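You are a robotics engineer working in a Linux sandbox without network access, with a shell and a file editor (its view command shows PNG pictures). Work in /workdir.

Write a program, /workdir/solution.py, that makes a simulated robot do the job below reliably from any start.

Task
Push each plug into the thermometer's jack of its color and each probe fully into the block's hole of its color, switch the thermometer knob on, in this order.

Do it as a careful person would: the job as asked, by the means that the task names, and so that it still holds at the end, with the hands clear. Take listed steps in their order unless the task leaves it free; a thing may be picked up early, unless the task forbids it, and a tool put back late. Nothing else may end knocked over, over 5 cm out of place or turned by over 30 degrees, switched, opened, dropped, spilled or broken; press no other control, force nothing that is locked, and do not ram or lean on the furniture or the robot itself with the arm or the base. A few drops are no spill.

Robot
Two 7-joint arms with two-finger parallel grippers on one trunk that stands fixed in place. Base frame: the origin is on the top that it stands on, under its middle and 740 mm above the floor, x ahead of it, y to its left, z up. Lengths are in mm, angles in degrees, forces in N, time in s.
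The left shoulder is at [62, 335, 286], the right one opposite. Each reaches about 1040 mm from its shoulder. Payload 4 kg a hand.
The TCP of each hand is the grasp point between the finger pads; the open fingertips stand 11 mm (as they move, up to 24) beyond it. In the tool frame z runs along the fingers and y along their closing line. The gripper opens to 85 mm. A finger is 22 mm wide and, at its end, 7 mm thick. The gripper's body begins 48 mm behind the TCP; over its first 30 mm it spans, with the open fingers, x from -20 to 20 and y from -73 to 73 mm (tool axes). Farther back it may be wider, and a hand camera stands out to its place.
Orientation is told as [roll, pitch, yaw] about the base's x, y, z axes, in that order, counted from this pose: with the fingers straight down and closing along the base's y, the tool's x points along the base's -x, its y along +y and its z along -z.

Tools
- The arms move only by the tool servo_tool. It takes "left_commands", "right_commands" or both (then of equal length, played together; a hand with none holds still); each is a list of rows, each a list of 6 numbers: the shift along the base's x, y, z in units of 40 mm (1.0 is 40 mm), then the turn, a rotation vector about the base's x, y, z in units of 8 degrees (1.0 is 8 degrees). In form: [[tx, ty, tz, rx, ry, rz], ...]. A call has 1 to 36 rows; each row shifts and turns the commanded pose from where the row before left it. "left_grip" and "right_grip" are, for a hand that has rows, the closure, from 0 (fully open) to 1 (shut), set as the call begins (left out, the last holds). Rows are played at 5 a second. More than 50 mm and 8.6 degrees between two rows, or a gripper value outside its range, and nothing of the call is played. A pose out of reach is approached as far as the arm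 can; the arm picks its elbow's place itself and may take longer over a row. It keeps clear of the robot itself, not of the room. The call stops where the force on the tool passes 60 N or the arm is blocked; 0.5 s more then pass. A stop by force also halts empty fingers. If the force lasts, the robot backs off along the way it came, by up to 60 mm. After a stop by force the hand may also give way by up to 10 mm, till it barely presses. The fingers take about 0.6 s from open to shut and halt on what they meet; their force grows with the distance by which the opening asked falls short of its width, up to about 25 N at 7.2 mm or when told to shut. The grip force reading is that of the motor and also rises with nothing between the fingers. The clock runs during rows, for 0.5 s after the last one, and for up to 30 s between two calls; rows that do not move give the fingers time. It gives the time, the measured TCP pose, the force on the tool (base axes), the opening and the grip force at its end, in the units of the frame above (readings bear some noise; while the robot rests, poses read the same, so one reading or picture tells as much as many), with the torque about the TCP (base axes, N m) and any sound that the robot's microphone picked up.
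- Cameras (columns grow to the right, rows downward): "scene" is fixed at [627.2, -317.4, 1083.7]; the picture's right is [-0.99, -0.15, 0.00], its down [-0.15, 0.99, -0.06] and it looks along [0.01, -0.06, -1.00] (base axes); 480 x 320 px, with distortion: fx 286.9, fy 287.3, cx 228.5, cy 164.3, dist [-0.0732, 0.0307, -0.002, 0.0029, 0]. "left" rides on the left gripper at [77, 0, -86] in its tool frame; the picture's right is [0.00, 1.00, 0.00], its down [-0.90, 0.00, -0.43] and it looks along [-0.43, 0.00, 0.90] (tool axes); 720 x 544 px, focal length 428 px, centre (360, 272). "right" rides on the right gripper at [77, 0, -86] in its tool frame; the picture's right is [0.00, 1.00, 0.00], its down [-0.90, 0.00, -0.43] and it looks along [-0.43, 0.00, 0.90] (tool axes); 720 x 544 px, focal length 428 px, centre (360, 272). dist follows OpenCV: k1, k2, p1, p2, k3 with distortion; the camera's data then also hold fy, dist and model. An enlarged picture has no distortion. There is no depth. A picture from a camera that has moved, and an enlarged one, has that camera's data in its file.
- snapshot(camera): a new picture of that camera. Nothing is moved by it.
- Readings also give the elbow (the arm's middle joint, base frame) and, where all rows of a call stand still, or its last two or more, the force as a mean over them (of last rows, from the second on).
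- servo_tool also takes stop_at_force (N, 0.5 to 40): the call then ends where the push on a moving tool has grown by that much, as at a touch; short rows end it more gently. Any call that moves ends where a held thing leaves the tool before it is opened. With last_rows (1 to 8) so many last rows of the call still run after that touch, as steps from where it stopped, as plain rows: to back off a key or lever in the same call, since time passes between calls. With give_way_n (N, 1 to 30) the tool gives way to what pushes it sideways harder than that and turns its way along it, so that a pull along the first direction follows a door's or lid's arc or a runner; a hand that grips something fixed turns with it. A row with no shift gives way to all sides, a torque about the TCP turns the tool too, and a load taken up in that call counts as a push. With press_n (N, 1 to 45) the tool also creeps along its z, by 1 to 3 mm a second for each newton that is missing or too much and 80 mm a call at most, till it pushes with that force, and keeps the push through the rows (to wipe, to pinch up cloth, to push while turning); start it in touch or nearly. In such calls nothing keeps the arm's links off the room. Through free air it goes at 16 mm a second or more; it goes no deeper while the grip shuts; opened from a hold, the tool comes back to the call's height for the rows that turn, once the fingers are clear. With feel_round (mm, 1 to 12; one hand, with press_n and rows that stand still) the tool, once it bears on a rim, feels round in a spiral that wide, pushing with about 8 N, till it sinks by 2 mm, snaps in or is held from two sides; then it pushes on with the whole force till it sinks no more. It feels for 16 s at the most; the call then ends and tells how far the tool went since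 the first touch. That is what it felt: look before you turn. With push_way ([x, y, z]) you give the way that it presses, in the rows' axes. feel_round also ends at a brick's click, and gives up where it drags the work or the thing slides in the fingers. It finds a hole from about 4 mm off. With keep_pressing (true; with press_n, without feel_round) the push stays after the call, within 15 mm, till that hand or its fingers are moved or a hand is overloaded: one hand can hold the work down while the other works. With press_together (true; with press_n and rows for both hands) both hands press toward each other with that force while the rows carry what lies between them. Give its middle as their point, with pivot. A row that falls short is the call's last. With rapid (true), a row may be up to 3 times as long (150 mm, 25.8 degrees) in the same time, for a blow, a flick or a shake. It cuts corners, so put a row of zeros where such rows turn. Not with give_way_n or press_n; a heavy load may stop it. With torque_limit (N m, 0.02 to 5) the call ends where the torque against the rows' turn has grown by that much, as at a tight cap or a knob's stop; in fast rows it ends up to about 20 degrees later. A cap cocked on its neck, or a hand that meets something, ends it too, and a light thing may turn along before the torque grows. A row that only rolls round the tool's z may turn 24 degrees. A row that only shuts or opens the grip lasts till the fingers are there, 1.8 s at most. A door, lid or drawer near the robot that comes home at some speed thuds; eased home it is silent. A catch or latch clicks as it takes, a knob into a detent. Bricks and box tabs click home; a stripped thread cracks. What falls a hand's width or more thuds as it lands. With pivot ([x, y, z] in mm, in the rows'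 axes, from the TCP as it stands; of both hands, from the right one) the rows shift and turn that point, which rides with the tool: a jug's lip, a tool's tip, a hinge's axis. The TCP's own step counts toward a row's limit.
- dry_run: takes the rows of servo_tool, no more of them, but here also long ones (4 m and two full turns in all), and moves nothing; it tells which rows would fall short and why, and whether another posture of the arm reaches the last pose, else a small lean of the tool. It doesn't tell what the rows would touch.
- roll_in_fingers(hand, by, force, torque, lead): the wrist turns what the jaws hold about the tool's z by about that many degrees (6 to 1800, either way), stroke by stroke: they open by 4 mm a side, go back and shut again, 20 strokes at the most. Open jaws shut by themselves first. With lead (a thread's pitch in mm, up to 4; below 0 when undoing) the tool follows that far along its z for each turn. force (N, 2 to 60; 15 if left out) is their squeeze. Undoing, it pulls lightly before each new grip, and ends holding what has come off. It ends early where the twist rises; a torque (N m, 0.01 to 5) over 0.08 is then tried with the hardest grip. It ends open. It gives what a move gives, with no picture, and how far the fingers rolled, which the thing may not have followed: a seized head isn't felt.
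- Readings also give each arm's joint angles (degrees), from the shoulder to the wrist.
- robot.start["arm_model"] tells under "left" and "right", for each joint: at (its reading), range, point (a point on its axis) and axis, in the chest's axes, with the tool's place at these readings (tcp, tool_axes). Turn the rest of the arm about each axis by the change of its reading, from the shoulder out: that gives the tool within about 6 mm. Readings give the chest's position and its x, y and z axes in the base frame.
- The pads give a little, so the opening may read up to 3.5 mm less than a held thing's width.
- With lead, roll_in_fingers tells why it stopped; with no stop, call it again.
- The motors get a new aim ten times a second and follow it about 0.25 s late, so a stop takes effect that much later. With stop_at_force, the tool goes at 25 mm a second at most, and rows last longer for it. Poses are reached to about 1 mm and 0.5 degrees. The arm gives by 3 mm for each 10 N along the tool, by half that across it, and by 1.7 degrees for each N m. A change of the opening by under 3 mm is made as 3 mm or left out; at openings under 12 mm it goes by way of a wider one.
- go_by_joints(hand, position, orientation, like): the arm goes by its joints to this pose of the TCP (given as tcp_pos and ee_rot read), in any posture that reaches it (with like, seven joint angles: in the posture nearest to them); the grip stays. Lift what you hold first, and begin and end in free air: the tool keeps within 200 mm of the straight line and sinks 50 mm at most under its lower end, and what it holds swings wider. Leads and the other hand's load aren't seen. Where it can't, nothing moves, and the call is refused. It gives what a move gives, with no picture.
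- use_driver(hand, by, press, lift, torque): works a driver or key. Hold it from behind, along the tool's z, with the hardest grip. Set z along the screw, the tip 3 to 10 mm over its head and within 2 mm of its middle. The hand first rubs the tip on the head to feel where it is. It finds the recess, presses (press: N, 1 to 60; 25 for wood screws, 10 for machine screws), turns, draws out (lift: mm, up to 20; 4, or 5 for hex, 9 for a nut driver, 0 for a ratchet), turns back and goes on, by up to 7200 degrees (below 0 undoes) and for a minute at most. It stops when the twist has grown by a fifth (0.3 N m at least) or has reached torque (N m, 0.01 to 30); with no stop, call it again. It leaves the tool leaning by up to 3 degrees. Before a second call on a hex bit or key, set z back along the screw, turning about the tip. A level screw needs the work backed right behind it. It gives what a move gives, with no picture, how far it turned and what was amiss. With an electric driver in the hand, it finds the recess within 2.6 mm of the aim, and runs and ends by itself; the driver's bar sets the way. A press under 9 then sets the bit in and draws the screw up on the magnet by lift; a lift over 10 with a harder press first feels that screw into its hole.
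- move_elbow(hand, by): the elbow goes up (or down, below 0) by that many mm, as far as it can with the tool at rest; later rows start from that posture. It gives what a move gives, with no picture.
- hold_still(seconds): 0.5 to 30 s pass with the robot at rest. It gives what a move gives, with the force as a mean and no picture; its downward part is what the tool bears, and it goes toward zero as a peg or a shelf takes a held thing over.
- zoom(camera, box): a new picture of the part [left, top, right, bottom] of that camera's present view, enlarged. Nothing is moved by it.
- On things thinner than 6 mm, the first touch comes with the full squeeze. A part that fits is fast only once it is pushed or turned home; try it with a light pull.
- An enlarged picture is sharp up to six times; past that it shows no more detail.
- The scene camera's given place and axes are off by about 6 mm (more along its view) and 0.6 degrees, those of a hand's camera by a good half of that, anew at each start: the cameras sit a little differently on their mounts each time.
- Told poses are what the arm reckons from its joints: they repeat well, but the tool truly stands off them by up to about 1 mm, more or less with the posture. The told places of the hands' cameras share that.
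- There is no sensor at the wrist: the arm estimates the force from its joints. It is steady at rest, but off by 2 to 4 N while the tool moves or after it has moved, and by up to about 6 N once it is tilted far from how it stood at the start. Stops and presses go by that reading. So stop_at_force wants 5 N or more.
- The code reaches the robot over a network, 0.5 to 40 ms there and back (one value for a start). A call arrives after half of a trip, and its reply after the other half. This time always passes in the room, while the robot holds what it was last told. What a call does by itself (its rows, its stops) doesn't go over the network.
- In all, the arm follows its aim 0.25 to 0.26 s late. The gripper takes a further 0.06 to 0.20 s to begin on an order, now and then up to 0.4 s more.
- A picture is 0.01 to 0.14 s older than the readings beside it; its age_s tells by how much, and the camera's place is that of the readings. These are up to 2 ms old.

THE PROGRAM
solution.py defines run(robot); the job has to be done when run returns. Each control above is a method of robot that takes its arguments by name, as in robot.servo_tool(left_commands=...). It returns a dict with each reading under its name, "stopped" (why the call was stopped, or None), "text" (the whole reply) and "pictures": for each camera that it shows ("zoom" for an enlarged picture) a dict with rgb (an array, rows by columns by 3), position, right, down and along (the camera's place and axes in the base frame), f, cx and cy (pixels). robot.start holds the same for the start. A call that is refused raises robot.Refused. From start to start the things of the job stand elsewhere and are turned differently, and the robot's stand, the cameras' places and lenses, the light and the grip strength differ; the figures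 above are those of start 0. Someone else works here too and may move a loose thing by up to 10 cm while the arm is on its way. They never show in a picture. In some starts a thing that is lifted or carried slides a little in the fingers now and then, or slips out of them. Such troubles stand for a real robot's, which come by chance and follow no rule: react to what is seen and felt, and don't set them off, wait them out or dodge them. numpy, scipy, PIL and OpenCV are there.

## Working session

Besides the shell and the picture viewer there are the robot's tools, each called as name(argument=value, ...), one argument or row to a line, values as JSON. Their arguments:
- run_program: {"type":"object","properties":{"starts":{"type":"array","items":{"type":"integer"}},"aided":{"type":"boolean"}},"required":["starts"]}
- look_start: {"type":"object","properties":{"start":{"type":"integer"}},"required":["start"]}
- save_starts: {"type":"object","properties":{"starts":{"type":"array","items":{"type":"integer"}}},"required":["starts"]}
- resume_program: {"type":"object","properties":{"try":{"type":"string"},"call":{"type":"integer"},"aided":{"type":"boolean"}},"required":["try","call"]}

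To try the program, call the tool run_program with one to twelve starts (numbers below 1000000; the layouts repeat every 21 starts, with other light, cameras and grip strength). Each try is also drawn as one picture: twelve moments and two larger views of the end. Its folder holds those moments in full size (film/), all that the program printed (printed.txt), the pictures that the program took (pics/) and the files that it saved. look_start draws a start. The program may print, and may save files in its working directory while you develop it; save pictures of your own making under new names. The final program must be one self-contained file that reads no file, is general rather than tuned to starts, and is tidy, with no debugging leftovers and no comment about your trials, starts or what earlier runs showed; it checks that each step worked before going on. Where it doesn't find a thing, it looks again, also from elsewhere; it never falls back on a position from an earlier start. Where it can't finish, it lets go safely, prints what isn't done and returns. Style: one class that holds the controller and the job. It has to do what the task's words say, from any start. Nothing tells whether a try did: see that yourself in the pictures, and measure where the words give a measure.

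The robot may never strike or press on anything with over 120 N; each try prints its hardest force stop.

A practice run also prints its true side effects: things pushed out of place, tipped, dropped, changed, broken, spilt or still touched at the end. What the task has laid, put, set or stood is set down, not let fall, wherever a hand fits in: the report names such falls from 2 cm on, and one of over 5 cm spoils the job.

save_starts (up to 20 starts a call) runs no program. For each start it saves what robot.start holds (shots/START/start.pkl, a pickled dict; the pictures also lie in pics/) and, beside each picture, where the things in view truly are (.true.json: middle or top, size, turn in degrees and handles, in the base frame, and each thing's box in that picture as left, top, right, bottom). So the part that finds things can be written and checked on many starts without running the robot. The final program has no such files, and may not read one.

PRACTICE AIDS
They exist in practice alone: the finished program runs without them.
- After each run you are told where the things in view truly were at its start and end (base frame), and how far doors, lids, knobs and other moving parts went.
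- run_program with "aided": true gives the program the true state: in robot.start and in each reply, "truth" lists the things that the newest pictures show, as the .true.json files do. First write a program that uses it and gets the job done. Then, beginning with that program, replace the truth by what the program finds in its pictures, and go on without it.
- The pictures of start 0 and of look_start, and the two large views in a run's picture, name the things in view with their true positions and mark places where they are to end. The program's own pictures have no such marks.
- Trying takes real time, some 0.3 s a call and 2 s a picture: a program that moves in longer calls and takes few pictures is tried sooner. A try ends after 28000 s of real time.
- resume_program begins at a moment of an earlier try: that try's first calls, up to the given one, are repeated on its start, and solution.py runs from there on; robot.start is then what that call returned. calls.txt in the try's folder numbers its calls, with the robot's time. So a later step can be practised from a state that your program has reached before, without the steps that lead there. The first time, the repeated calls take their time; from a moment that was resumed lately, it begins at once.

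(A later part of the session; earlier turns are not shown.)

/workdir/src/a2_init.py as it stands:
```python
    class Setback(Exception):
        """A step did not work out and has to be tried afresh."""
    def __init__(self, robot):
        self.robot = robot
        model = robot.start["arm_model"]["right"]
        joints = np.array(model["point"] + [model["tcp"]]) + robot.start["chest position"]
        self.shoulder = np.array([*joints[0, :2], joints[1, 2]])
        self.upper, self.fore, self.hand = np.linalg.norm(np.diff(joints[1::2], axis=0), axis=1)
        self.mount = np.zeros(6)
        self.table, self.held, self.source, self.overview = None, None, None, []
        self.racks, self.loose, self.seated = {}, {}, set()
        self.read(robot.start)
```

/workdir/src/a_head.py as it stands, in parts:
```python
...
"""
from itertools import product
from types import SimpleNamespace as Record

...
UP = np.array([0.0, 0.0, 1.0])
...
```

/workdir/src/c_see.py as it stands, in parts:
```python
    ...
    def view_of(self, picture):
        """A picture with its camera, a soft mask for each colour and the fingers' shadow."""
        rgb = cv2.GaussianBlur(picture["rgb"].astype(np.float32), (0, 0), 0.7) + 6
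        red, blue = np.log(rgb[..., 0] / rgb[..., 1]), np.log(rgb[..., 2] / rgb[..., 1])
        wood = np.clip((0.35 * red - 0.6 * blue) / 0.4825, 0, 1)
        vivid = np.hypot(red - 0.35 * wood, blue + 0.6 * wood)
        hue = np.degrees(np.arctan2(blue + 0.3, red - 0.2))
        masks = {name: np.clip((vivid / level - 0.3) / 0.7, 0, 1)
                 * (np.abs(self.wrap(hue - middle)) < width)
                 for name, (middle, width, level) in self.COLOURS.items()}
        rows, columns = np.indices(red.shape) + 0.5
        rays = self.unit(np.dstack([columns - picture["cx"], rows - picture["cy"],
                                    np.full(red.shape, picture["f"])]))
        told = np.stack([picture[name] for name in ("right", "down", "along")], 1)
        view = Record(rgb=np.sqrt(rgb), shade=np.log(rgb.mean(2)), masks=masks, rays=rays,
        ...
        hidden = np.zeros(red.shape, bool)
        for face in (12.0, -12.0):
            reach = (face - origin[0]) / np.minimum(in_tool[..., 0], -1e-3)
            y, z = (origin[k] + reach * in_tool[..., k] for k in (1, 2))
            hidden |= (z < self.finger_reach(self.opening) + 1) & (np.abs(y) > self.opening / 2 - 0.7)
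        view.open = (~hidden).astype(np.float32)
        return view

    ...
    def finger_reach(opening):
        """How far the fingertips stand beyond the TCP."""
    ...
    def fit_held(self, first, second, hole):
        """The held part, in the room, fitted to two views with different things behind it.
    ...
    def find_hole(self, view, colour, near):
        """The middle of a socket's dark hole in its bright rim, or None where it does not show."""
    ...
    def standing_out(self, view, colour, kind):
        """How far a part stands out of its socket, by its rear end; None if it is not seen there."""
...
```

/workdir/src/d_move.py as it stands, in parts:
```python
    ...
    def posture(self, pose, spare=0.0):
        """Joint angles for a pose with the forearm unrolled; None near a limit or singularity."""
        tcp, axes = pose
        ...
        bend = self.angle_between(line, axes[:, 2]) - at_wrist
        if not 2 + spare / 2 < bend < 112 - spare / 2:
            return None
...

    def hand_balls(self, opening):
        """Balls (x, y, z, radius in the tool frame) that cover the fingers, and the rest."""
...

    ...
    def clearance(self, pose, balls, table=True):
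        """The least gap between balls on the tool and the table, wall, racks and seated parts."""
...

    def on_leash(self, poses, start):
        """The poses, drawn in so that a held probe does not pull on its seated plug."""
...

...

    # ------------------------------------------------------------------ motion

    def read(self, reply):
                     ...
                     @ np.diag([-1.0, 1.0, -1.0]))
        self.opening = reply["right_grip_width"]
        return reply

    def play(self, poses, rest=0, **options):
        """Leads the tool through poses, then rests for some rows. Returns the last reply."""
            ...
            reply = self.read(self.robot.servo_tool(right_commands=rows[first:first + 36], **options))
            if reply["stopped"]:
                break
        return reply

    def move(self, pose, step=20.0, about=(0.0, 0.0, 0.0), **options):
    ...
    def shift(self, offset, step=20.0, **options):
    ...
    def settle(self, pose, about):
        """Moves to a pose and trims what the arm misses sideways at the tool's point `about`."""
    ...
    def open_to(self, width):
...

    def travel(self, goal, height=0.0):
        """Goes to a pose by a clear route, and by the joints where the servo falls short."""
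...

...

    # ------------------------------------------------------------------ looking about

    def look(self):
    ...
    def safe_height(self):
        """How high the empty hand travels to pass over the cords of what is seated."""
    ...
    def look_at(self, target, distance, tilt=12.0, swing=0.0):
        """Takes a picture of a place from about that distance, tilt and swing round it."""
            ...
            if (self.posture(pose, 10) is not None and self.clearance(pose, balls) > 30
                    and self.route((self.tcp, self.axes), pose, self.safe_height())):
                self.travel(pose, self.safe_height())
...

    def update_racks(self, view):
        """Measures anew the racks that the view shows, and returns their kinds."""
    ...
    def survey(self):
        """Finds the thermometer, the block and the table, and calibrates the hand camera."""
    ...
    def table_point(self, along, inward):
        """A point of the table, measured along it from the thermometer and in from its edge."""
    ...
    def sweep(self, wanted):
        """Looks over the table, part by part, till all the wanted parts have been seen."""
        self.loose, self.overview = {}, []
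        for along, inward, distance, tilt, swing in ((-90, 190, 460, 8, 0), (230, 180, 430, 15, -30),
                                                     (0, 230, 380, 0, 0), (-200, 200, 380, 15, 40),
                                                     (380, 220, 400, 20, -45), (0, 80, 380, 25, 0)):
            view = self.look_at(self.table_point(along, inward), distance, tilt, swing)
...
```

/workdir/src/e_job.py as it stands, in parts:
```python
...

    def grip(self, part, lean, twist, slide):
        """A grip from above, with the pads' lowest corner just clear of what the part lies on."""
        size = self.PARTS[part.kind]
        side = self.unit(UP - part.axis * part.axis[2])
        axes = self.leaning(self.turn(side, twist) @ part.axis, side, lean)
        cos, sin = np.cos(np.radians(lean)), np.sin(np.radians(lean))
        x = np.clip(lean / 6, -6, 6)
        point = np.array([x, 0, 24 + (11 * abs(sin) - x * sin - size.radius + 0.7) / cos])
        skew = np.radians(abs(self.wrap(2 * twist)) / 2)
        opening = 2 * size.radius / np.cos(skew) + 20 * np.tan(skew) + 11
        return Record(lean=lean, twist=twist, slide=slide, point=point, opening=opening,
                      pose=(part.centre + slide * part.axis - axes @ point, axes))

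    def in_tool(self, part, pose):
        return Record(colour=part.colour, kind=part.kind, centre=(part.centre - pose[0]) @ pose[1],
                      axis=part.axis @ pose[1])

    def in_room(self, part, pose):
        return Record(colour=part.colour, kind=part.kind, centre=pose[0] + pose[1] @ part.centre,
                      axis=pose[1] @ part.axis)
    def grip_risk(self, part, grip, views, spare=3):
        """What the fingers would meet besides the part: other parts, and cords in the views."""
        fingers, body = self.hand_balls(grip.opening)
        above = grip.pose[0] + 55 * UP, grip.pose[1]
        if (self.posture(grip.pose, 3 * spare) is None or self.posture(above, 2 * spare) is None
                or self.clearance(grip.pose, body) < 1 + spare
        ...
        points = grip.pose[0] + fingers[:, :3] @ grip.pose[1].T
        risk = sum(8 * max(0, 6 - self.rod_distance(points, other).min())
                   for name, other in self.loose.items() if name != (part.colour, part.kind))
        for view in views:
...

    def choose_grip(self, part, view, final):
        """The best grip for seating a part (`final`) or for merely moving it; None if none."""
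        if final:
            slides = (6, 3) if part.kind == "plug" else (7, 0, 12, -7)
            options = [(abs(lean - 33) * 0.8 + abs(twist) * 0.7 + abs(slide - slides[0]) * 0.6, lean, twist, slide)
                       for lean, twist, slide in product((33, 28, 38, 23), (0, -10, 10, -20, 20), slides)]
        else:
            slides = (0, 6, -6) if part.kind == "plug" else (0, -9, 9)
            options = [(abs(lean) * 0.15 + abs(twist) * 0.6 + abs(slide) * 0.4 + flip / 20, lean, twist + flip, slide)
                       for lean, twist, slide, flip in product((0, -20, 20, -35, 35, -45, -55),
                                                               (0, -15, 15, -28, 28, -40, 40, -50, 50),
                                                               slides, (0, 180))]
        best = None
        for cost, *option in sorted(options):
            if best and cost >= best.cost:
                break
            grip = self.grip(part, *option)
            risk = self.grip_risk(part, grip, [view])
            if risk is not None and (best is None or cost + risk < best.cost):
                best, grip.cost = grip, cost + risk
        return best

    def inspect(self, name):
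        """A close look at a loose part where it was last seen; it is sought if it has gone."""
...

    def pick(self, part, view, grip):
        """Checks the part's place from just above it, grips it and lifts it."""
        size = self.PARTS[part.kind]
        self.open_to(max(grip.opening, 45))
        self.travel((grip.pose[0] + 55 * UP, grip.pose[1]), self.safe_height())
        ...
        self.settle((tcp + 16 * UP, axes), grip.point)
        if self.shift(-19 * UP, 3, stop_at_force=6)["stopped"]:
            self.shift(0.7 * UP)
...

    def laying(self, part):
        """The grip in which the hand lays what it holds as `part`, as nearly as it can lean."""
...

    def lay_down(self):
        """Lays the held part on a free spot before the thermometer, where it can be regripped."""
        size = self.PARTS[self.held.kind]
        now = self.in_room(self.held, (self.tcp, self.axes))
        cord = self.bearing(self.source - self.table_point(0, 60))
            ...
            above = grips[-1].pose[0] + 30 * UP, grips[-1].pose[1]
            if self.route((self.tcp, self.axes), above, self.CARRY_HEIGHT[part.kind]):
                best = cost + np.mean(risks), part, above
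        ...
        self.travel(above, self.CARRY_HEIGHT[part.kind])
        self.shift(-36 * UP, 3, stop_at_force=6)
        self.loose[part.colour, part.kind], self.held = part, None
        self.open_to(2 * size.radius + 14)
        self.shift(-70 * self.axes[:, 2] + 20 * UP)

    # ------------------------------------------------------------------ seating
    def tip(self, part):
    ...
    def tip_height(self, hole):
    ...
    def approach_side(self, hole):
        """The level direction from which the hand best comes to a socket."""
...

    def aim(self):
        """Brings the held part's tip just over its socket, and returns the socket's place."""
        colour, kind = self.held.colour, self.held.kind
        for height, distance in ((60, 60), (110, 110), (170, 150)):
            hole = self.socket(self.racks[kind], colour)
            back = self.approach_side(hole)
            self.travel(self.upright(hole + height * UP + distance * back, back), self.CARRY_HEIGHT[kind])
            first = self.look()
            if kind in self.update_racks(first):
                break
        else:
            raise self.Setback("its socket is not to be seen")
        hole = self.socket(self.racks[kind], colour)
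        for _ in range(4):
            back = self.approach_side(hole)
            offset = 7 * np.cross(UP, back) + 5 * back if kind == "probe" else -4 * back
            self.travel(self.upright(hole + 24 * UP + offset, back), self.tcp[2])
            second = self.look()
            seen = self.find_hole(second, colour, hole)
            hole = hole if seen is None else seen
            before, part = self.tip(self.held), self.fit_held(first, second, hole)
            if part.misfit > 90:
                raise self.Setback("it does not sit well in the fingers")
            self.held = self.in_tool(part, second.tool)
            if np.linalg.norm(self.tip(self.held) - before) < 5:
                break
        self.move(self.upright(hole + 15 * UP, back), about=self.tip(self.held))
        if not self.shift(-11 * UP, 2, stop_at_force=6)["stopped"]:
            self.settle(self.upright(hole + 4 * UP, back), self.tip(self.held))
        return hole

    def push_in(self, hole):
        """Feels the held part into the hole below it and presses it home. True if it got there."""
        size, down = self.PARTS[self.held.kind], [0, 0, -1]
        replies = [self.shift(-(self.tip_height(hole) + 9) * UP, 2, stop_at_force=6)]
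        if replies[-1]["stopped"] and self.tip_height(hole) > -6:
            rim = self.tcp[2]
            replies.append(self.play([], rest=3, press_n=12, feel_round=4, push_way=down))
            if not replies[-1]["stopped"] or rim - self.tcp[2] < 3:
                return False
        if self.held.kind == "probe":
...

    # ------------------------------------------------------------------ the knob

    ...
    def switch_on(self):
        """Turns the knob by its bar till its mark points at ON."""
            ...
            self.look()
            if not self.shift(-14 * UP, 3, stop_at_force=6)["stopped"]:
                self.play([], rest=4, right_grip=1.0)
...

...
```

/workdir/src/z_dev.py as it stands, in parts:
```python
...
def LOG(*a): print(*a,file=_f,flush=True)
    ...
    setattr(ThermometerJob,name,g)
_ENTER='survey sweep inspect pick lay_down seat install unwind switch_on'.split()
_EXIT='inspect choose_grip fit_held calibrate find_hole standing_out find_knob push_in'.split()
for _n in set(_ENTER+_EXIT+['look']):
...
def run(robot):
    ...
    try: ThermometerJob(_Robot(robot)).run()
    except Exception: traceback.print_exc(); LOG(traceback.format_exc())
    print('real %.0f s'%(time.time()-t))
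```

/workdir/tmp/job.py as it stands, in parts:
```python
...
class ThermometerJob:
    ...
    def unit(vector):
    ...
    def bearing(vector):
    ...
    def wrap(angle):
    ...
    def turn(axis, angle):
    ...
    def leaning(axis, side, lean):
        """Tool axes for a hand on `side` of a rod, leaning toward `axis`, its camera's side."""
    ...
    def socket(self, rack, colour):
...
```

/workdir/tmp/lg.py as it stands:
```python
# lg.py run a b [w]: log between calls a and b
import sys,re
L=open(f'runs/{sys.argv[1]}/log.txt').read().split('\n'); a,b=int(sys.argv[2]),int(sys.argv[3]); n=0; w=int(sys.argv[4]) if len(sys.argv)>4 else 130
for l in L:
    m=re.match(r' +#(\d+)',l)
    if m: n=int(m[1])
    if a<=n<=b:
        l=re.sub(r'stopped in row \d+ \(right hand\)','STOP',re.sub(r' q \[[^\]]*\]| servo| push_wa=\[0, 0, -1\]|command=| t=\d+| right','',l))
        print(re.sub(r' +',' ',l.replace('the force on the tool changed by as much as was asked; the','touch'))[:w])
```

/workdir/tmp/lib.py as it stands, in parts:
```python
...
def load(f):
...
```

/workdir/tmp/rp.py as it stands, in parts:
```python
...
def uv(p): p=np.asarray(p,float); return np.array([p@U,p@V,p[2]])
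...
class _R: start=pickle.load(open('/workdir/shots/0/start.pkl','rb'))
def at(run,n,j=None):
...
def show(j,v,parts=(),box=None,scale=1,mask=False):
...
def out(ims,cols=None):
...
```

```bash
cd /workdir && python3 tmp/lg.py 010_start0 385 407 135 | grep -v "truth\|^loose\|File\|\^\^" | head -36; grep "#40[2-7] " runs/010_start0/log.txt | cut -c1-150
```

```text
 #385 snapshot
< inspect (<red probe c=[904. 99.3 7. ] hd=130 sl=0 m=0.06>,<view 385>)
< choose_grip <grip 28 0 0 cost 8>
> pick (<red probe c=[904. 99.3 7. ] hd=130 sl=0 m=0.06>,<view 385>,<grip 28 0 0 cost 8>)
 #386 3 grip=0.47 [904.4 31. 145.3] F [-0.5 0.1 1.1] w 44.8 
 #387 14 [900.8 102.9 82. ] F [-0.3 0.3 1.8] w 44.8 
 #388 snapshot
 #389 3 grip=0.71 [900.7 103. 82. ] F [-0.4 0.4 1.9] w 24.7 
 #390 3 [900.9 104. 42.6] F [0.4 0.5 2.9] w 24.7 
 #391 7 stop_at=6 [901.1 104.6 26.9] F [-1.7 0.4 6.2] w 24.7 
 #392 4 grip=1.0 [900.9 104.2 27.3] F [-1.6 0.2 6.5] w 13.3 
 #393 4 [900.2 104. 69. ] F [1.1 0.4 2.6] w 13.3 
> seat ()
 #394 21 [663.6 235. 236. ] F [-2. 0.2 -2.1] w 13.3 
 #395 snapshot
 #396 7 [674.3 186.3 285.3] F [-2.1 -0.5 -4. ] w 13.3 
 #397 snapshot
 #398 7 [683.5 146.9 344.5] F [-2.4 -0.2 -4.8] w 13.3 
 #399 snapshot
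!! seat its socket is not to be seen
> lay_down ()
 #400 25 [759.6 82.9 60.8] F [-3.1 -3.3 9.1] w 13.7 
 #401 12 stop_at=6 [759.9 82.6 60.9] F [-2.2 -1.9 2.7] w 13.7 STOP: touch 
 #402 3 grip=0.67 [760.2 82.4 60.9] F [-0.6 -3.6 3.3] w 28.1 
 #403 5 [787.6 90.8 135.9] F [-0.5 1.1 1.4] w 28.5 
 #404 3 grip=0.0 [787.6 90.8 135.7] F [-0.5 1.2 1.3] w 84.7 
> sweep (((blue,probe)))
 #405 16 [788.9 90.7 162.7] F [-1.5 0.1 1. ] w 84.7 
> unwind ()
 #406 2 [786.7 90. 190.9] F [0.3 0.3 1.8] w 84.7 
Traceback (most recent call last):
```

```bash
cd /workdir && python3 tmp/lg.py 010_start4 403 429 125 | grep -v "truth\|^loose\|File\|\^\^" | grep "^[<>!]\|snap" | head -22;  python3 tmp/pv.py 010_start4 0.62 3 413 415 418 425 010_start0:385 010_start10:371
```

```text
 #403 snapshot
 #405 snapshot
> install ((blue,probe))
> inspect ((blue,probe))
 #407 snapshot
< inspect (<blue probe c=[767. 60.1 7. ] hd=-28 sl=-0 m=0.16>,<view 407>)
< choose_grip <grip 33 0 -7 cost 9>
> pick (<blue probe c=[767. 60.1 7. ] hd=-28 sl=-0 m=0.16>,<view 407>,<grip 33 0 -7 cost 9>)
 #410 snapshot
!! pick it lies otherwise than it seemed
> sweep (((red,probe)))
 #413 snapshot
> install ((red,probe))
> inspect ((red,probe))
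 #415 snapshot
< inspect (<red probe c=[624.4 49.5 7. ] hd=65 sl=0 m=0.10>,<view 415>)
< choose_grip <grip 33 0 -7 cost 9>
> pick (<red probe c=[624.4 49.5 7. ] hd=65 sl=0 m=0.10>,<view 415>,<grip 33 0 -7 cost 9>)
 #418 snapshot
> seat ()
 #425 snapshot
 #427 snapshot
```

View /workdir/tmp/a.png

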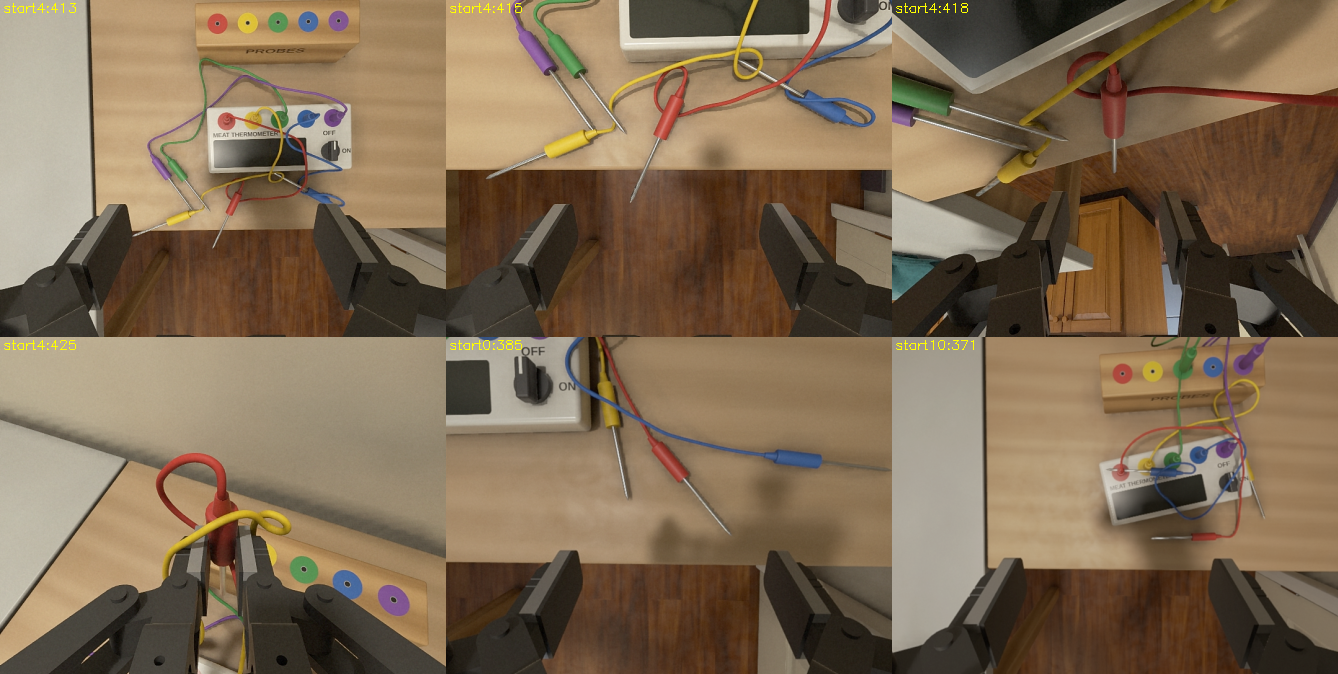

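```bash
cd /workdir && cat > tmp/t7.py <<'E'
from rp import *
m=_R.start['arm_model']['right']; print({k:v for k,v in m.items() if k in('range',)})
j=ThermometerJob(_R); print(j.upper,j.fore,j.hand)
def world(s):
    st=pickle.load(open(f'shots/{s}/start.pkl','rb')); T={}
    for f in glob.glob(f'shots/{s}/pics/*.true.json')+glob.glob(f'shots/{s}/*.true.json'):
        d=json.load(open(f)); d=d if isinstance(d,list) else d.get('things',d)
        for t in d: T[t['name']]=t
    return T
if __name__=='__main__':
  for s in range(21):
    T=world(s); k=T['thermometer knob']; o=[]
    for c in ('green','purple','yellow','red','blue'):
        t=T[c+' plug']; p=uv(t['centre']); o.append('%s(%.0f,%.0f|%.0f)'%(c[0],p[0],p[1],(t['yaw']+135)%360))
    print(s,'knob %.0f %.0f'%tuple(uv(k['centre'])[:2]),*o,[n for n in T if 'meat' in n or 'block' in n])
E
python3 tmp/t7.py; grep -h "^> pick" runs/0{09,10}*/log.txt | grep -o "grip [-0-9]* [-0-9]*" | sort | uniq -c | sort -rn | awk '{printf "%s×(%s,%s) ",$1,$3,$4}'
```

```text
41×(33,0) 21×(28,0) 8×(-20,0) 5×(23,0) 5×(0,0) 5×(-20,-15) 3×(-55,-50) 3×(-20,-28) 2×(33,-10) 2×(28,-10) 2×(-55,208) 2×(-45,-40) 2×(-35,-40) 2×(-35,-15) 1×(35,40) 1×(23,10) 1×(20,50) 1×(0,40) 1×(-55,230) 1×(-20,28) 1×(-20,-50) Traceback (most recent call last):
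  File "/workdir/tmp/t7.py", line 2, in <module>
    m=_R.start['arm_model']['right']; print({k:v for k,v in m.items() if k in('range',)})
      ^^
NameError: name '_R' is not defined
```

```bash
cd /workdir && sed -i 's/^from rp import \*$/from rp import *\nfrom rp import _R/' tmp/t7.py && python3 tmp/t7.py
```

```text
{'range': [[-175.0, 175.0], [-126.0, 126.0], [-175.0, 175.0], [2.0, 145.0], [-175.0, 175.0], [-117.0, 117.0], [-175.0, 175.0]]}
420.81222653340296 314.426986755272 309.5004038769578
0 knob 783 159 g(460,112|91) p(549,146|86) y(903,156|87) r(984,137|86) b(1084,179|104) []
1 knob 788 145 g(491,222|89) p(559,153|89) y(909,219|108) r(987,127|96) b(1102,223|100) []
2 knob 783 154 g(470,214|104) p(559,112|72) y(897,148|93) r(980,201|108) b(1087,159|95) []
3 knob 778 129 g(465,164|87) p(547,177|94) y(919,235|100) r(979,158|89) b(1097,269|63) []
4 knob 783 142 g(465,151|103) p(552,132|104) y(898,165|99) r(983,140|93) b(1069,201|98) []
5 knob 788 139 g(476,244|106) p(561,252|92) y(903,159|94) r(979,151|91) b(1095,226|123) []
6 knob 790 142 g(474,223|111) p(564,156|84) y(899,180|91) r(975,200|99) b(1099,267|71) []
7 knob 782 141 g(469,245|110) p(547,171|95) y(895,249|87) r(984,166|88) b(1065,143|96) []
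8 knob 783 142 g(465,151|93) p(566,133|94) y(897,148|90) r(975,189|100) b(1071,258|119) []
9 knob 781 156 g(459,153|102) p(552,122|97) y(894,120|101) r(984,240|88) b(1088,204|124) []
10 knob 775 147 g(477,165|91) p(554,127|97) y(899,186|100) r(980,117|94) b(1081,165|85) []
11 knob 792 119 g(472,151|115) p(561,195|90) y(901,167|89) r(985,179|89) b(1095,123|88) ['probe block']
12 knob 776 141 g(454,202|95) p(537,180|98) y(896,156|94) r(981,158|94) b(1098,245|63) []
13 knob 783 142 g(475,283|116) p(554,170|95) y(892,194|101) r(985,187|87) b(1070,165|88) []
14 knob 786 135 g(476,206|89) p(568,234|90) y(943,95|66) r(996,240|94) b(1051,163|89) []
15 knob 786 145 g(466,162|115) p(552,186|98) y(916,190|94) r(997,233|96) b(1100,198|101) []
16 knob 783 160 g(465,151|101) p(559,120|88) y(940,110|77) r(989,252|93) b(1051,201|120) []
17 knob 782 156 g(482,252|75) p(533,130|105) y(895,198|102) r(986,221|97) b(1080,202|111) []
18 knob 783 106 g(467,262|93) p(532,120|73) y(897,148|90) r(976,167|92) b(1087,221|112) []
19 knob 780 120 g(479,260|109) p(540,182|108) y(905,156|114) r(991,160|89) b(1068,155|99) []
20 knob 788 143 g(460,162|100) p(551,172|105) y(905,246|114) r(983,144|87) b(1091,111|79) []
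```

```bash
cd /workdir && python3 - <<'E'
import re,glob,numpy as np
for f in sorted(glob.glob('runs/0[01]*_start*/log.txt')):
    if not re.search('00[89]|010',f): continue
    L=[l for l in open(f) if ' q [' in l and 'hand=left' not in l]
    Q=np.array([list(map(int,re.search(r' q \[([^\]]*)\]',l)[1].split())) for l in L])
    print(f[5:16],Q.min(0),Q.max(0), sum('unwind' in l for l in open(f)))
    if '010_start0' in f:
        k=np.argmax(np.abs(Q[:,0])>95)
        for l in L[k-4:k+3]: print(re.sub(r'servo |command=| t=\d+','',l)[:100].rstrip())
E
```

```text
008_start0/ [-82  -7 -85  23 -28   4 -70] [ 64 101  54 127  40 109 102] 0
008_start4/ [-98  -7 -90  27 -29   4 -78] [ 67 111  54 130  60  97 132] 2
009_start0/ [ -99 -108  -86   24  -28    9 -175] [168 108 145 133  85 110 114] 0
009_start10 [-100 -105 -111   24  -23    8 -171] [167  98 170 131  98 110 100] 0
009_start4/ [ -99  -97 -109   24  -23   14 -173] [176 110 144 136  87 111 113] 0
010_start0/ [ -93 -104  -94   14  -29   10 -175] [174  95 154 135  97 118 102] 4
    #265 3 grip=0.69 [576.8  84.5  28.1] q [  56   60   28  126   76   31 -175] F [0.1 1.1 2.6] w 25
    #266 5 [521.   99.1  89.1] q [  56   47   16  125   64   47 -164] F [0.  1.4 1.9] w 25.8
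    #267 27 [591.8   8.8 143.2] q [ 95 -67  81 126  64  60   4] F [-1.4 -0.4  1.8] w 25.8
    #269 3 grip=0.47 [591.9   8.7 143.4] q [ 95 -67  81 126  65  60   4] F [-1.4 -0.4  1.6] w 44.8
    #270 21 [617.1  78.8  81.5] q [132 -67 120  80  28  82 -60] F [-1.1 -0.1  0.5] w 44.8
    #272 3 grip=0.73 [617.5  79.4  81.5] q [132 -67 120  80  28  82 -60] F [-0.9 -0.6  0.2] w 22.8
    #273 3 [616.5  78.   46.5] q [131 -67 122  85  32  74 -63] F [-0.5  0.4  0.8] w 22.8
010_start1/ [-94  -7 -93  26 -37  10 -73] [ 67  98  55 126  81 109 118] 3
010_start10 [ -86  -97  -94   22  -24   10 -171] [168  97 150 130  75 114 100] 0
010_start4/ [ -93   -6 -106    8  -29   14  -90] [ 68 101  55 129  77 118 112] 0
010_start5/ [ -91   -7 -109   28  -29   24  -96] [ 67 103  57 125  75 117 152] 0
010_start8/ [ -87   -8 -108   25  -45   26  -73] [ 67 104  55 124  74 111 111] 0
```

```bash
cd /workdir && python3 - <<'E'
def sub(f,old,new,cnt=1):
    s=open(f).read(); assert s.count(old)>=1,(f,old); open(f,'w').write(s.replace(old,new) if cnt==0 else s.replace(old,new,cnt))
def between(f,a,b,new):
    s=open(f).read(); i=s.index(a); k=s.index(b,i) if b else len(s); open(f,'w').write(s[:i]+new+s[k:])
sub('src/c_see.py','''            hidden |= (z < self.finger_reach(self.opening) + 1) & (np.abs(y) > self.opening / 2 - 0.7)
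''','''            beside, behind = np.abs(y) - self.opening / 2, self.finger_reach(self.opening) - z
            hidden |= (behind > -1) & (beside > -0.7) & (beside < np.interp(behind, [0, 6, 22, 28], [10, 16, 26, 99]))
''')
sub('src/d_move.py','''        if not 2 + spare / 2 < bend < 112 - spare / 2:''','''        if not -40 < bend < 112 - spare / 2:''')
sub('src/d_move.py','''    def hand_balls(self''','''    def strain(self, pose):
        """A cost for poses close to the shoulder or with a straight wrist, where the arm writhes."""
        joints = self.posture(pose)
        return 1.5 * max(0, joints[3] - 108) + 0.5 * max(0, 10 - joints[5])

    def hand_balls(self''')
between('src/d_move.py','    def on_leash(self','    # ------------------------------------------------------------------ motion','''    def drawn_in(self, poses, about, centre, limit):
        """The poses, shifted level so that the tool's point `about` strays no farther from
        `centre` than `limit`, or than it is in the first or last of them."""
        offsets = [tcp + axes @ about - centre for tcp, axes in poses]
        limit = max(limit, np.linalg.norm(offsets[0]), np.linalg.norm(offsets[-1]))
        excess = [np.linalg.norm(offset[:2]) - np.sqrt(max(limit ** 2 - offset[2] ** 2, 0)) for offset in offsets]
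        return [(tcp - max(over, 0) * self.unit(offset * (1, 1, 0)), axes)
                for (tcp, axes), offset, over in zip(poses, offsets, excess)]

    def route(self, goal, height):
        """Poses that lead to the goal at `height` or as much above it as needed; None if none."""
        start, balls = (self.tcp, self.axes), np.vstack(self.hand_balls(self.opening))
        if self.held:
            size = self.PARTS[self.held.kind]
            rod = self.held.centre + np.outer(np.linspace(2 - size.half - size.pin, size.half, 9), self.held.axis)
            balls = np.vstack([balls, np.c_[rod, np.full(9, 3.0)]])
        margin = min(8.0, self.clearance(start, balls) - 1.5, self.clearance(goal, balls) - 1.5)
        middle = (start[0] + goal[0]) / 2
        outward = self.unit((middle - self.shoulder) * (1, 1, 0))
        upright = (self.shoulder * (1, 1, 0) + outward * min(540, (middle - self.shoulder) @ outward)
                   + middle[2] * UP, self.leaning(outward, UP, 0))
        for via, rise, draw in product(([], [upright]), (0, 30, 70, 120, 180), (0, 60)):
            level = max(height, min(start[0][2], goal[0][2])) + rise
            stops = [start]
            for tcp, axes in [start] + via + [goal]:
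                lift = max(level - tcp[2], 0)
                back = self.unit((self.shoulder - tcp) * (1, 1, 0)) * min(draw, lift / 2)
                stops.append((tcp + lift * UP + back, axes))
            stops.append(goal)
            poses = [start] + [pose for a, b in zip(stops, stops[1:]) if a[0] is not b[0]
                               for pose in self.between(a, b, np.zeros(3), 22 if self.held else 36)]
            poses = self.drawn_in(poses, -self.hand * UP, self.shoulder, self.upper + self.fore - 25)
            if self.held and (self.held.colour, "plug") in self.seated:
                poses = self.drawn_in(poses, self.held.centre + 30 * self.held.axis,
                                      self.socket(self.racks["plug"], self.held.colour) + 40 * UP, self.SLACK_REACH)
            poses = [pose for a, b in zip(poses, poses[1:]) for pose in self.between(a, b, np.zeros(3), 45, 8)]
            joints = [self.posture(pose) for pose in poses]
            wound = np.sum(self.wrap(np.diff([self.bearing(axes[:, 1]) for _, axes in poses])))
            if (all(q is not None for q in joints[6:] + joints[-1:]) and not (self.held and abs(wound) > 190)
                    and np.all(np.abs(np.diff([q[6] for q in joints if q is not None])) < 60)
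                    and all(self.clearance(pose, balls) >= margin for pose in poses)):
                return poses
        return None

''')
sub('src/d_move.py','''        self.opening = reply["right_grip_width"]
''','''        self.opening, self.joints = reply["right_grip_width"], reply["right_joint angles"]
''')
between('src/d_move.py','    def travel(self','    # ------------------------------------------------------------------ looking about','''    def lower(self, depth, early):
        """Lowers the hand till it touches something. True if it did.

        The force reading can jump as the arm sets off, so a touch in the first `early` mm
        only counts when it comes again.
        """
        top = self.tcp[2]
        for _ in range(3):
            touched = self.shift((top - depth - self.tcp[2]) * UP, 3, stop_at_force=6)["stopped"]
            if not touched or top - self.tcp[2] > early:
                break
        return bool(touched)

    def travel(self, goal, height=0.0):
        """Goes to a pose by a clear route."""
        for _ in range(3):
            poses = self.route(goal, height)
            if poses:
                self.play(poses, rest=1)
                self.check_hold()
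                if np.linalg.norm(self.tcp - goal[0]) < 5 and np.trace(self.axes.T @ goal[1]) > 2.997:
                    return
            self.unwind(self.tcp * (1, 1, 0) + max(self.tcp[2], 190) * UP, self.axes)
        raise self.Setback("the hand does not get where it is sent")

    def unwind(self, tcp, axes):
        """Lifts the hand and takes it to a pose, or near it, with the arm in its usual posture."""
        self.shift(max(0, 190 - self.tcp[2]) * UP)
        angles = Rotation.from_matrix(axes @ np.diag([-1.0, 1.0, -1.0])).as_euler("xyz", degrees=True)
        for draw in (0, 60, 120):
            place = tcp + draw * self.unit((self.shoulder - tcp) * (1, 1, 0))
            joints = self.posture((place, axes))
            if joints is None:
                continue
            for like in (joints.tolist(), self.joints):
                with suppress(self.robot.Refused):
                    self.read(self.robot.go_by_joints(hand="right", position=place.tolist(),
                                                      orientation=angles.tolist(), like=like))
                    return

    def go_home(self):
        """Takes the empty hand up and back over the table's edge, with the elbow overhead."""
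        outward = self.unit((self.racks["plug"].centre - self.shoulder) * (1, 1, 0))
        home = self.shoulder + 390 * outward + 50 * UP, self.leaning(outward, UP, 0)
        with suppress(self.Setback):
            self.travel(home, self.safe_height())
        if np.abs(self.posture(home) - self.joints).max() > 60:
            self.unwind(*home)

    def check_hold(self):
        if self.held and self.opening < 0.6 * self.held_width:
            raise self.Setback("it slipped from the fingers")

''')
sub('src/d_move.py','self.route((self.tcp, self.axes), pose, self.safe_height())','self.route(pose, self.safe_height())')
sub('src/d_move.py','''        self.loose, self.overview = {}, []
''','''        self.loose, self.overview = {}, []
        if self.joints[1] < -20:
            self.go_home()
''')
sub('src/a_head.py','from itertools import product\n','from contextlib import suppress\nfrom itertools import product\n')
sub('src/a2_init.py','self.table, self.held, self.source, self.overview = None, None, None, []','self.table, self.overview = None, []\n        self.held, self.held_width, self.source = None, 0.0, None')

f='src/e_job.py'
between(f,'    def grip(self','    def in_tool(self','''    def grip(self, part, lean, twist, slide):
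        """A grip from above, with the pads' lowest corner just clear of what the part lies on.

        The hand leans toward the cord and is twisted about the vertical. It grips at `slide`
        from the middle of the body, which may be out on the pin.
        """
        size = self.PARTS[part.kind]
        side = self.unit(UP - part.axis * part.axis[2])
        axes = self.leaning(self.turn(side, twist) @ part.axis, side, lean)
        cos, sin = np.cos(np.radians(lean)), np.sin(np.radians(lean))
        x = np.clip(lean / 6, -6, 6) if abs(lean) < 50 else np.sign(lean) * 7.5
        point = np.array([x, 0, 24 + (11 * abs(sin) - x * sin - size.radius + 0.7) / cos])
        skew = np.radians(abs(self.wrap(2 * twist)) / 2)
        width = 2 * size.radius if slide > -size.half - 8 else 4.0
        return Record(lean=lean, twist=twist, slide=slide, point=point, width=width,
                      opening=width / np.cos(skew) + 20 * np.tan(skew) + 11,
                      pose=(part.centre + slide * part.axis - axes @ point, axes))

''')
between(f,'    def choose_grip(self','    def inspect(self','''    def choose_grip(self, part, view, final):
        """The best grip for seating a part (`final`) or for merely moving it; None if none."""
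        if final:
            slides = (6, 3) if part.kind == "plug" else (7, 0, 12, -7)
            options = [(abs(lean - 33) * 0.8 + abs(twist) * 0.7 + abs(slide - slides[0]) * 0.6, lean, twist, slide)
                       for lean, twist, slide in product((33, 28, 38, 23), (0, -10, 10, -20, 20), slides)]
        else:
            slides = (0, 6, -6, -26) if part.kind == "plug" else (0, -9, 9, -35, -48, -62)
            options = [(abs(lean) * 0.15 + abs(twist) * 0.6 + abs(slide) * 0.4 + flip / 20, lean, twist + flip, slide)
                       for lean, twist, slide, flip in product((0, -20, 20, -35, 35, -45, -55, 50),
                                                               (0, -15, 15, -28, 28, -40, 40, -50, 50),
                                                               slides, (0, 180))]
        best = None
        for cost, *option in sorted(options):
            if best and cost >= best.cost:
                break
            grip = self.grip(part, *option)
            risk = self.grip_risk(part, grip, [view])
            if risk is not None and (best is None or cost + risk < best.cost):
                best, grip.cost = grip, cost + risk
        return best

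''')
sub(f,'''        above = grip.pose[0] + 55 * UP, grip.pose[1]
        if (self.posture(grip.pose, 3 * spare) is None or self.posture(above, 2 * spare) is None''','''        above = grip.pose[0] + 55 * UP, grip.pose[1]
        if (self.posture(grip.pose, 2 * spare) is None or self.posture(above, 2 * spare) is None''')
sub(f,'''        risk = sum(8 * max(0, 6''','''        risk = self.strain(grip.pose)
        risk += sum(8 * max(0, 6''')
sub(f,'''                   for name, other in self.loose.items() if name != (part.colour, part.kind))''','''                    for name, other in self.loose.items() if name != (part.colour, part.kind))''')
between(f,'        if self.shift(-19 * UP, 3','    def laying(self','''        if self.lower(19, 8):
            self.shift(0.7 * UP)
        self.play([], rest=4, right_grip=1.0)
        if not grip.width - 2 < self.opening < grip.width + (1.5 if grip.twist % 180 == 0 else 6):
            self.open_to(grip.opening)
            self.shift(-55 * self.axes[:, 2])
            raise self.Setback("the fingers did not close on it")
        straight = self.grip(found, grip.lean, 180 * round(grip.twist / 180), grip.slide)
        self.held, self.held_width = self.in_tool(found, straight.pose), grip.width
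        self.source = found.centre + 60 * found.axis
        self.loose.pop((part.colour, part.kind), None)
        self.shift(45 * UP, 12)
        self.check_hold()

''')
sub(f,'''        """Checks the part's place from just above it, grips it and lifts it."""
        size = self.PARTS[part.kind]
''','''        """Checks the part's place from just above it, grips it and lifts it."""
''')
sub(f,'self.route((self.tcp, self.axes), above, self.CARRY_HEIGHT[part.kind])','self.route(above, self.CARRY_HEIGHT[part.kind])')
sub(f,'''        self.shift(-36 * UP, 3, stop_at_force=6)
        self.loose[part.colour, part.kind], self.held = part, None
        self.open_to(2 * size.radius + 14)
        self.shift(-70 * self.axes[:, 2] + 20 * UP)
''','''        self.let_go(part)

    def let_go(self, part):
        """Lowers the held part on to the table, to lie as `part`, and draws the hand away."""
        height = self.in_room(self.held, (self.tcp, self.axes)).centre[2] - part.centre[2]
        self.lower(height + 6, height - 8)
        self.loose[part.colour, part.kind], self.held = part, None
        self.open_to(self.held_width + 14)
        self.shift(-30 * self.axes[:, 2] + 45 * UP)

    def tow(self, name):
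        """Draws a lead whose one end is out of reach toward the robot by its other end."""
        other = name[0], "plug" if name[1] == "probe" else "probe"
        if other in self.seated:
            raise self.Setback("there is no way to grip it")
        part, view = self.inspect(other)
        grip = self.choose_grip(part, view, False)
        if grip is None:
            raise self.Setback("there is no way to grip its lead")
        self.pick(part, view, grip)
        self.shift(110 * self.unit((self.shoulder - self.tcp) * (1, 1, 0)) - 20 * UP)
        part = self.in_room(self.held, (self.tcp, self.axes))
        part.centre[2] = self.PARTS[part.kind].radius
        self.let_go(part)
''')
sub(f,'''        size = self.PARTS[self.held.kind]
        now = self.in_room''','''        size = self.PARTS[self.held.kind]
        now = self.in_room''')
between(f,'    def aim(self','    # ------------------------------------------------------------------ the knob','''    def aim(self):
        """Brings the held part's tip just over its socket, and returns the socket's place."""
        colour, kind = self.held.colour, self.held.kind
        for farther in (0, 50):
            hole = self.socket(self.racks[kind], colour)
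            back = self.approach_side(hole)
            distance = (90 if kind == "plug" else 145) + farther
            self.travel(self.upright(hole + (55 + farther / 2) * UP + distance * back, back), self.CARRY_HEIGHT[kind])
            first = self.look()
            if kind in self.update_racks(first):
                break
        hole = self.socket(self.racks[kind], colour)
        for _ in range(4):
            back = self.approach_side(hole)
            offset = 7 * np.cross(UP, back) + 5 * back if kind == "probe" else -4 * back
            self.travel(self.upright(hole + 24 * UP + offset, back), self.tcp[2])
            second = self.look()
            seen = self.find_hole(second, colour, hole)
            hole = hole if seen is None else seen
            before, part = self.tip(self.held), self.fit_held(first, second, hole)
            if part.misfit > 90:
                raise self.Setback("it does not sit well in the fingers")
            self.held = self.in_tool(part, second.tool)
            if np.linalg.norm(self.tip(self.held) - before) < 5:
                break
        self.move(self.upright(hole + 15 * UP, back), about=self.tip(self.held))
        if not self.lower(11, 6):
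            self.settle(self.upright(hole + 4 * UP, back), self.tip(self.held))
        return hole

    def enter(self, hole):
        """Lowers the held part's tip and feels it into the hole. True if it went in."""
        height = self.tip_height(hole)
        if not self.lower(height + 9, height - 3) or self.tip_height(hole) < -5:
            return True
        rim = self.tcp[2]
        felt = self.play([], rest=3, press_n=12, feel_round=4, push_way=[0, 0, -1])
        return bool(felt["stopped"]) and rim - self.tcp[2] > 2.5

    def press_home(self, hole):
        """Presses the held part down till it bears, and harder while it has not snapped in."""
        pin = self.PARTS[self.held.kind].pin
        if self.held.kind == "probe":
            self.shift(-(self.tip_height(hole) + pin - 6) * UP, 4, stop_at_force=12)
        for force in (18, 18, 18, 24, 30):
            height = self.tcp[2]
            reply = self.play([], rest=8, press_n=force, push_way=[0, 0, -1])
            if self.snapped and height - self.tcp[2] < 8 and reply["right_force"][2] > 11:
                break

    def seat(self):
        """Stands the held part over its socket, pushes it home and lets go of it."""
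        colour, kind = self.held.colour, self.held.kind
        for _ in range(3):
            hole, self.snapped = self.aim(), False
            if self.enter(hole):
                break
            self.shift((25 - self.tip_height(hole)) * UP, 6)
            self.check_hold()
        else:
            raise self.Setback("it does not go in")
        self.press_home(hole)
        self.look()
        self.held = None
        self.seated.add((colour, kind))
        self.open_to(self.held_width + 13)
        self.shift(-50 * self.axes[:, 2])
        view = self.look()
        self.shift(-60 * self.axes[:, 2])
        self.update_racks(view)
        print(colour, kind, self.snapped, self.standing_out(view, colour, kind), end="; ")

    def install(self, name):
        """Seats one part, after laying it down in a better place where that is needed."""
        for _ in range(4):
            part, view = self.inspect(name)
            final = self.choose_grip(part, view, True)
            grip = final or self.choose_grip(part, view, False)
            if grip is None:
                self.tow(name)
                continue
            self.pick(part, view, grip)
            if final:
                return self.seat()
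            self.lay_down()
        raise self.Setback("it does not come to lie well")

    def install_all(self, kind, colours):
        """Seats the parts of one kind, trying each afresh after a setback."""
        for colour in colours:
            for attempt in range(3):
                try:
                    self.open_to(85)
                    self.sweep([(colour, kind)])
                    self.install((colour, kind))
                    break
                except self.Setback as trouble:
                    print(colour, kind, trouble)
                    if self.held:
                        self.lay_down()
            else:
                raise self.Setback("given up")

''')
sub('src/d_move.py','''            if reply["stopped"]:
                break
        return reply
''','''            self.snapped |= "snap" in reply["text"]
            if reply["stopped"]:
                break
        return reply
''')
sub('src/a2_init.py','self.source = None, 0.0, None','self.source, self.snapped = None, 0.0, None, False')
sub(f,'''            if not self.shift(-14 * UP, 3, stop_at_force=6)["stopped"]:''','''            if not self.lower(14, 14):''')
sub('src/z_dev.py',"find_knob push_in","find_knob enter")
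sub('src/z_dev.py',"unwind switch_on","unwind switch_on tow go_home")
sub('src/z_dev.py',"except Exception: traceback.print_exc(); LOG(traceback.format_exc())","except Exception as e: print('ENDED',repr(e)[:80]); LOG(traceback.format_exc())")
E
cat > src/x_order.py <<'E'

def _run(self):
    self.robot.go_by_joints(hand="left", position=[150, 20, 420], orientation=[0, 0, -30], like=[70, 0, 0, 100, 0, 80, 120])
    self.survey()
    order=("purple","green","yellow","red","blue")
    self.install_all("plug", order)
    LOG('PLUGS DONE',self.robot.n)
    self.install_all("probe", order[::-1])
    self.switch_on()
    self.go_home(); self.look_at(self.table_point(0,230),330,10)
ThermometerJob.run=_run
E
./build.sh x_order.py; cat > tmp/t8.py <<'E'
from rp import *
ims=[]
for a in sys.argv[1:]:
    if ':' in a: run,a=a.split(':')
    j,v=at(run,a); im=show(j,v,[],(0,272,720,544),1)
    c=cv2.findContours((v.open[272:]<0.5).astype(np.uint8),cv2.RETR_LIST,cv2.CHAIN_APPROX_NONE)[0]; cv2.drawContours(im,c,-1,(0,255,255),1); ims.append(im); print(j.opening,j.update_racks(v))
out(ims,2)
E
python3 tmp/t8.py 010_start1:26 123 184 195 010_start4:413 283
```

```text
1216 ../solution.py
12.0 {'probe', 'plug'}
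11.6 {'probe'}
45.2 {'plug'}
25.6 set()
85.3 {'probe', 'plug'}
13.5 set()
```

View /workdir/tmp/a.png

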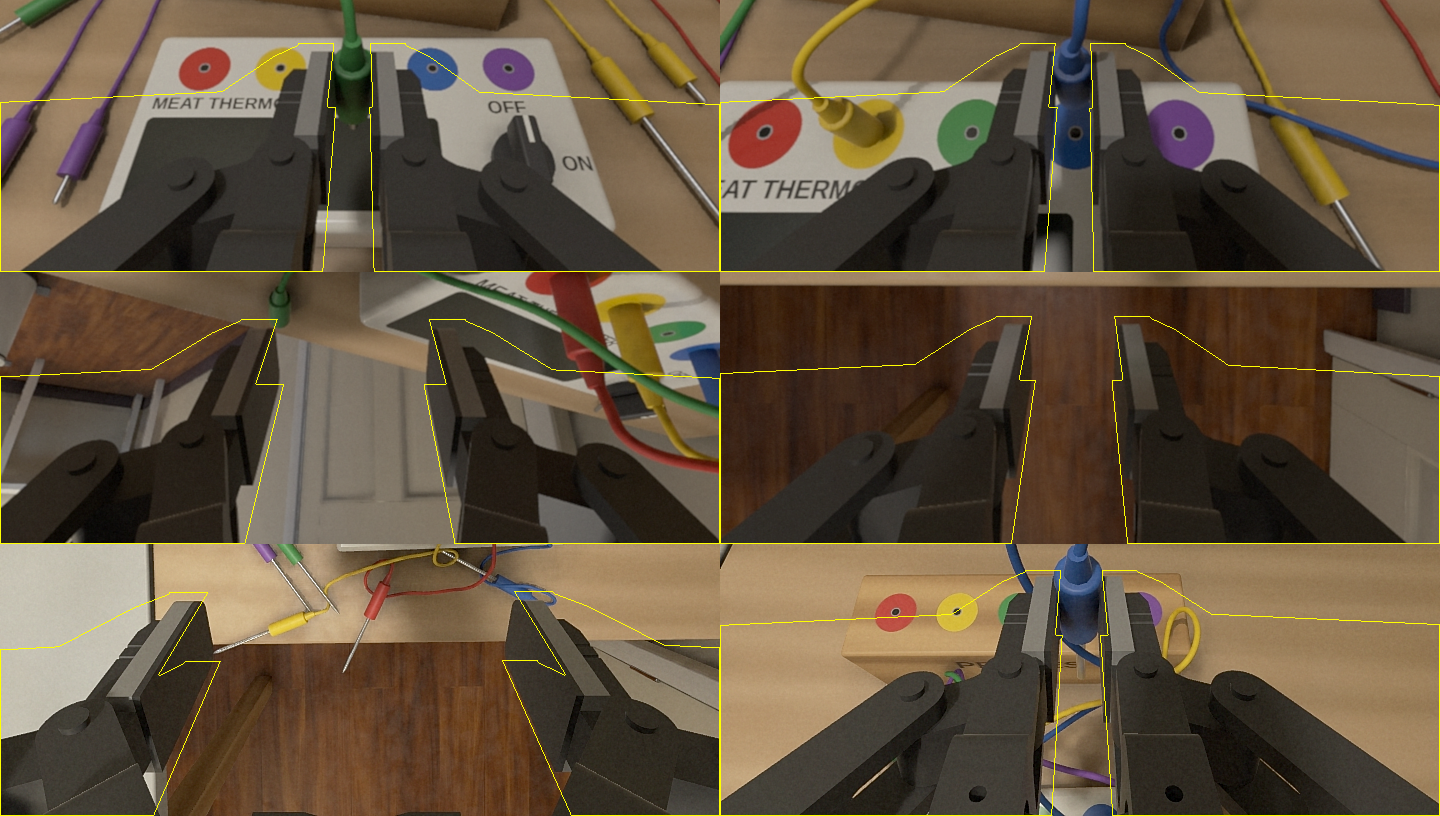

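```bash
cd /workdir && cat > tmp/ed.py <<'E'
def sub(f,old,new,cnt=1):
    s=open(f).read(); assert s.count(old)>=1,(f,old); open(f,'w').write(s.replace(old,new) if cnt==0 else s.replace(old,new,cnt))
def between(f,a,b,new):
    s=open(f).read(); i=s.index(a); k=s.index(b,i) if b else len(s); open(f,'w').write(s[:i]+new+s[k:])
H,I,G,C,D,J,Z=['/workdir/src/'+n for n in 'a_head.py a2_init.py b_geom.py c_see.py d_move.py e_job.py z_dev.py'.split()]
E
python3 - <<'E'
import sys; sys.path.insert(0,'tmp')
from ed import *
sub(C,"for face in (12.0, -12.0):","for face in (12.0, 4.0, -4.0, -12.0):")
sub(C,"(beside < np.interp(behind, [0, 6, 22, 28], [10, 16, 26, 99]))","((beside < 17) | (behind > 32 + face))")
E
./build.sh x_order.py; python3 tmp/t8.py 010_start1:26 123 010_start4:413 283
```

```text
1216 ../solution.py
12.0 {'plug', 'probe'}
11.6 {'plug', 'probe'}
85.3 {'plug', 'probe'}
13.5 {'probe'}
```

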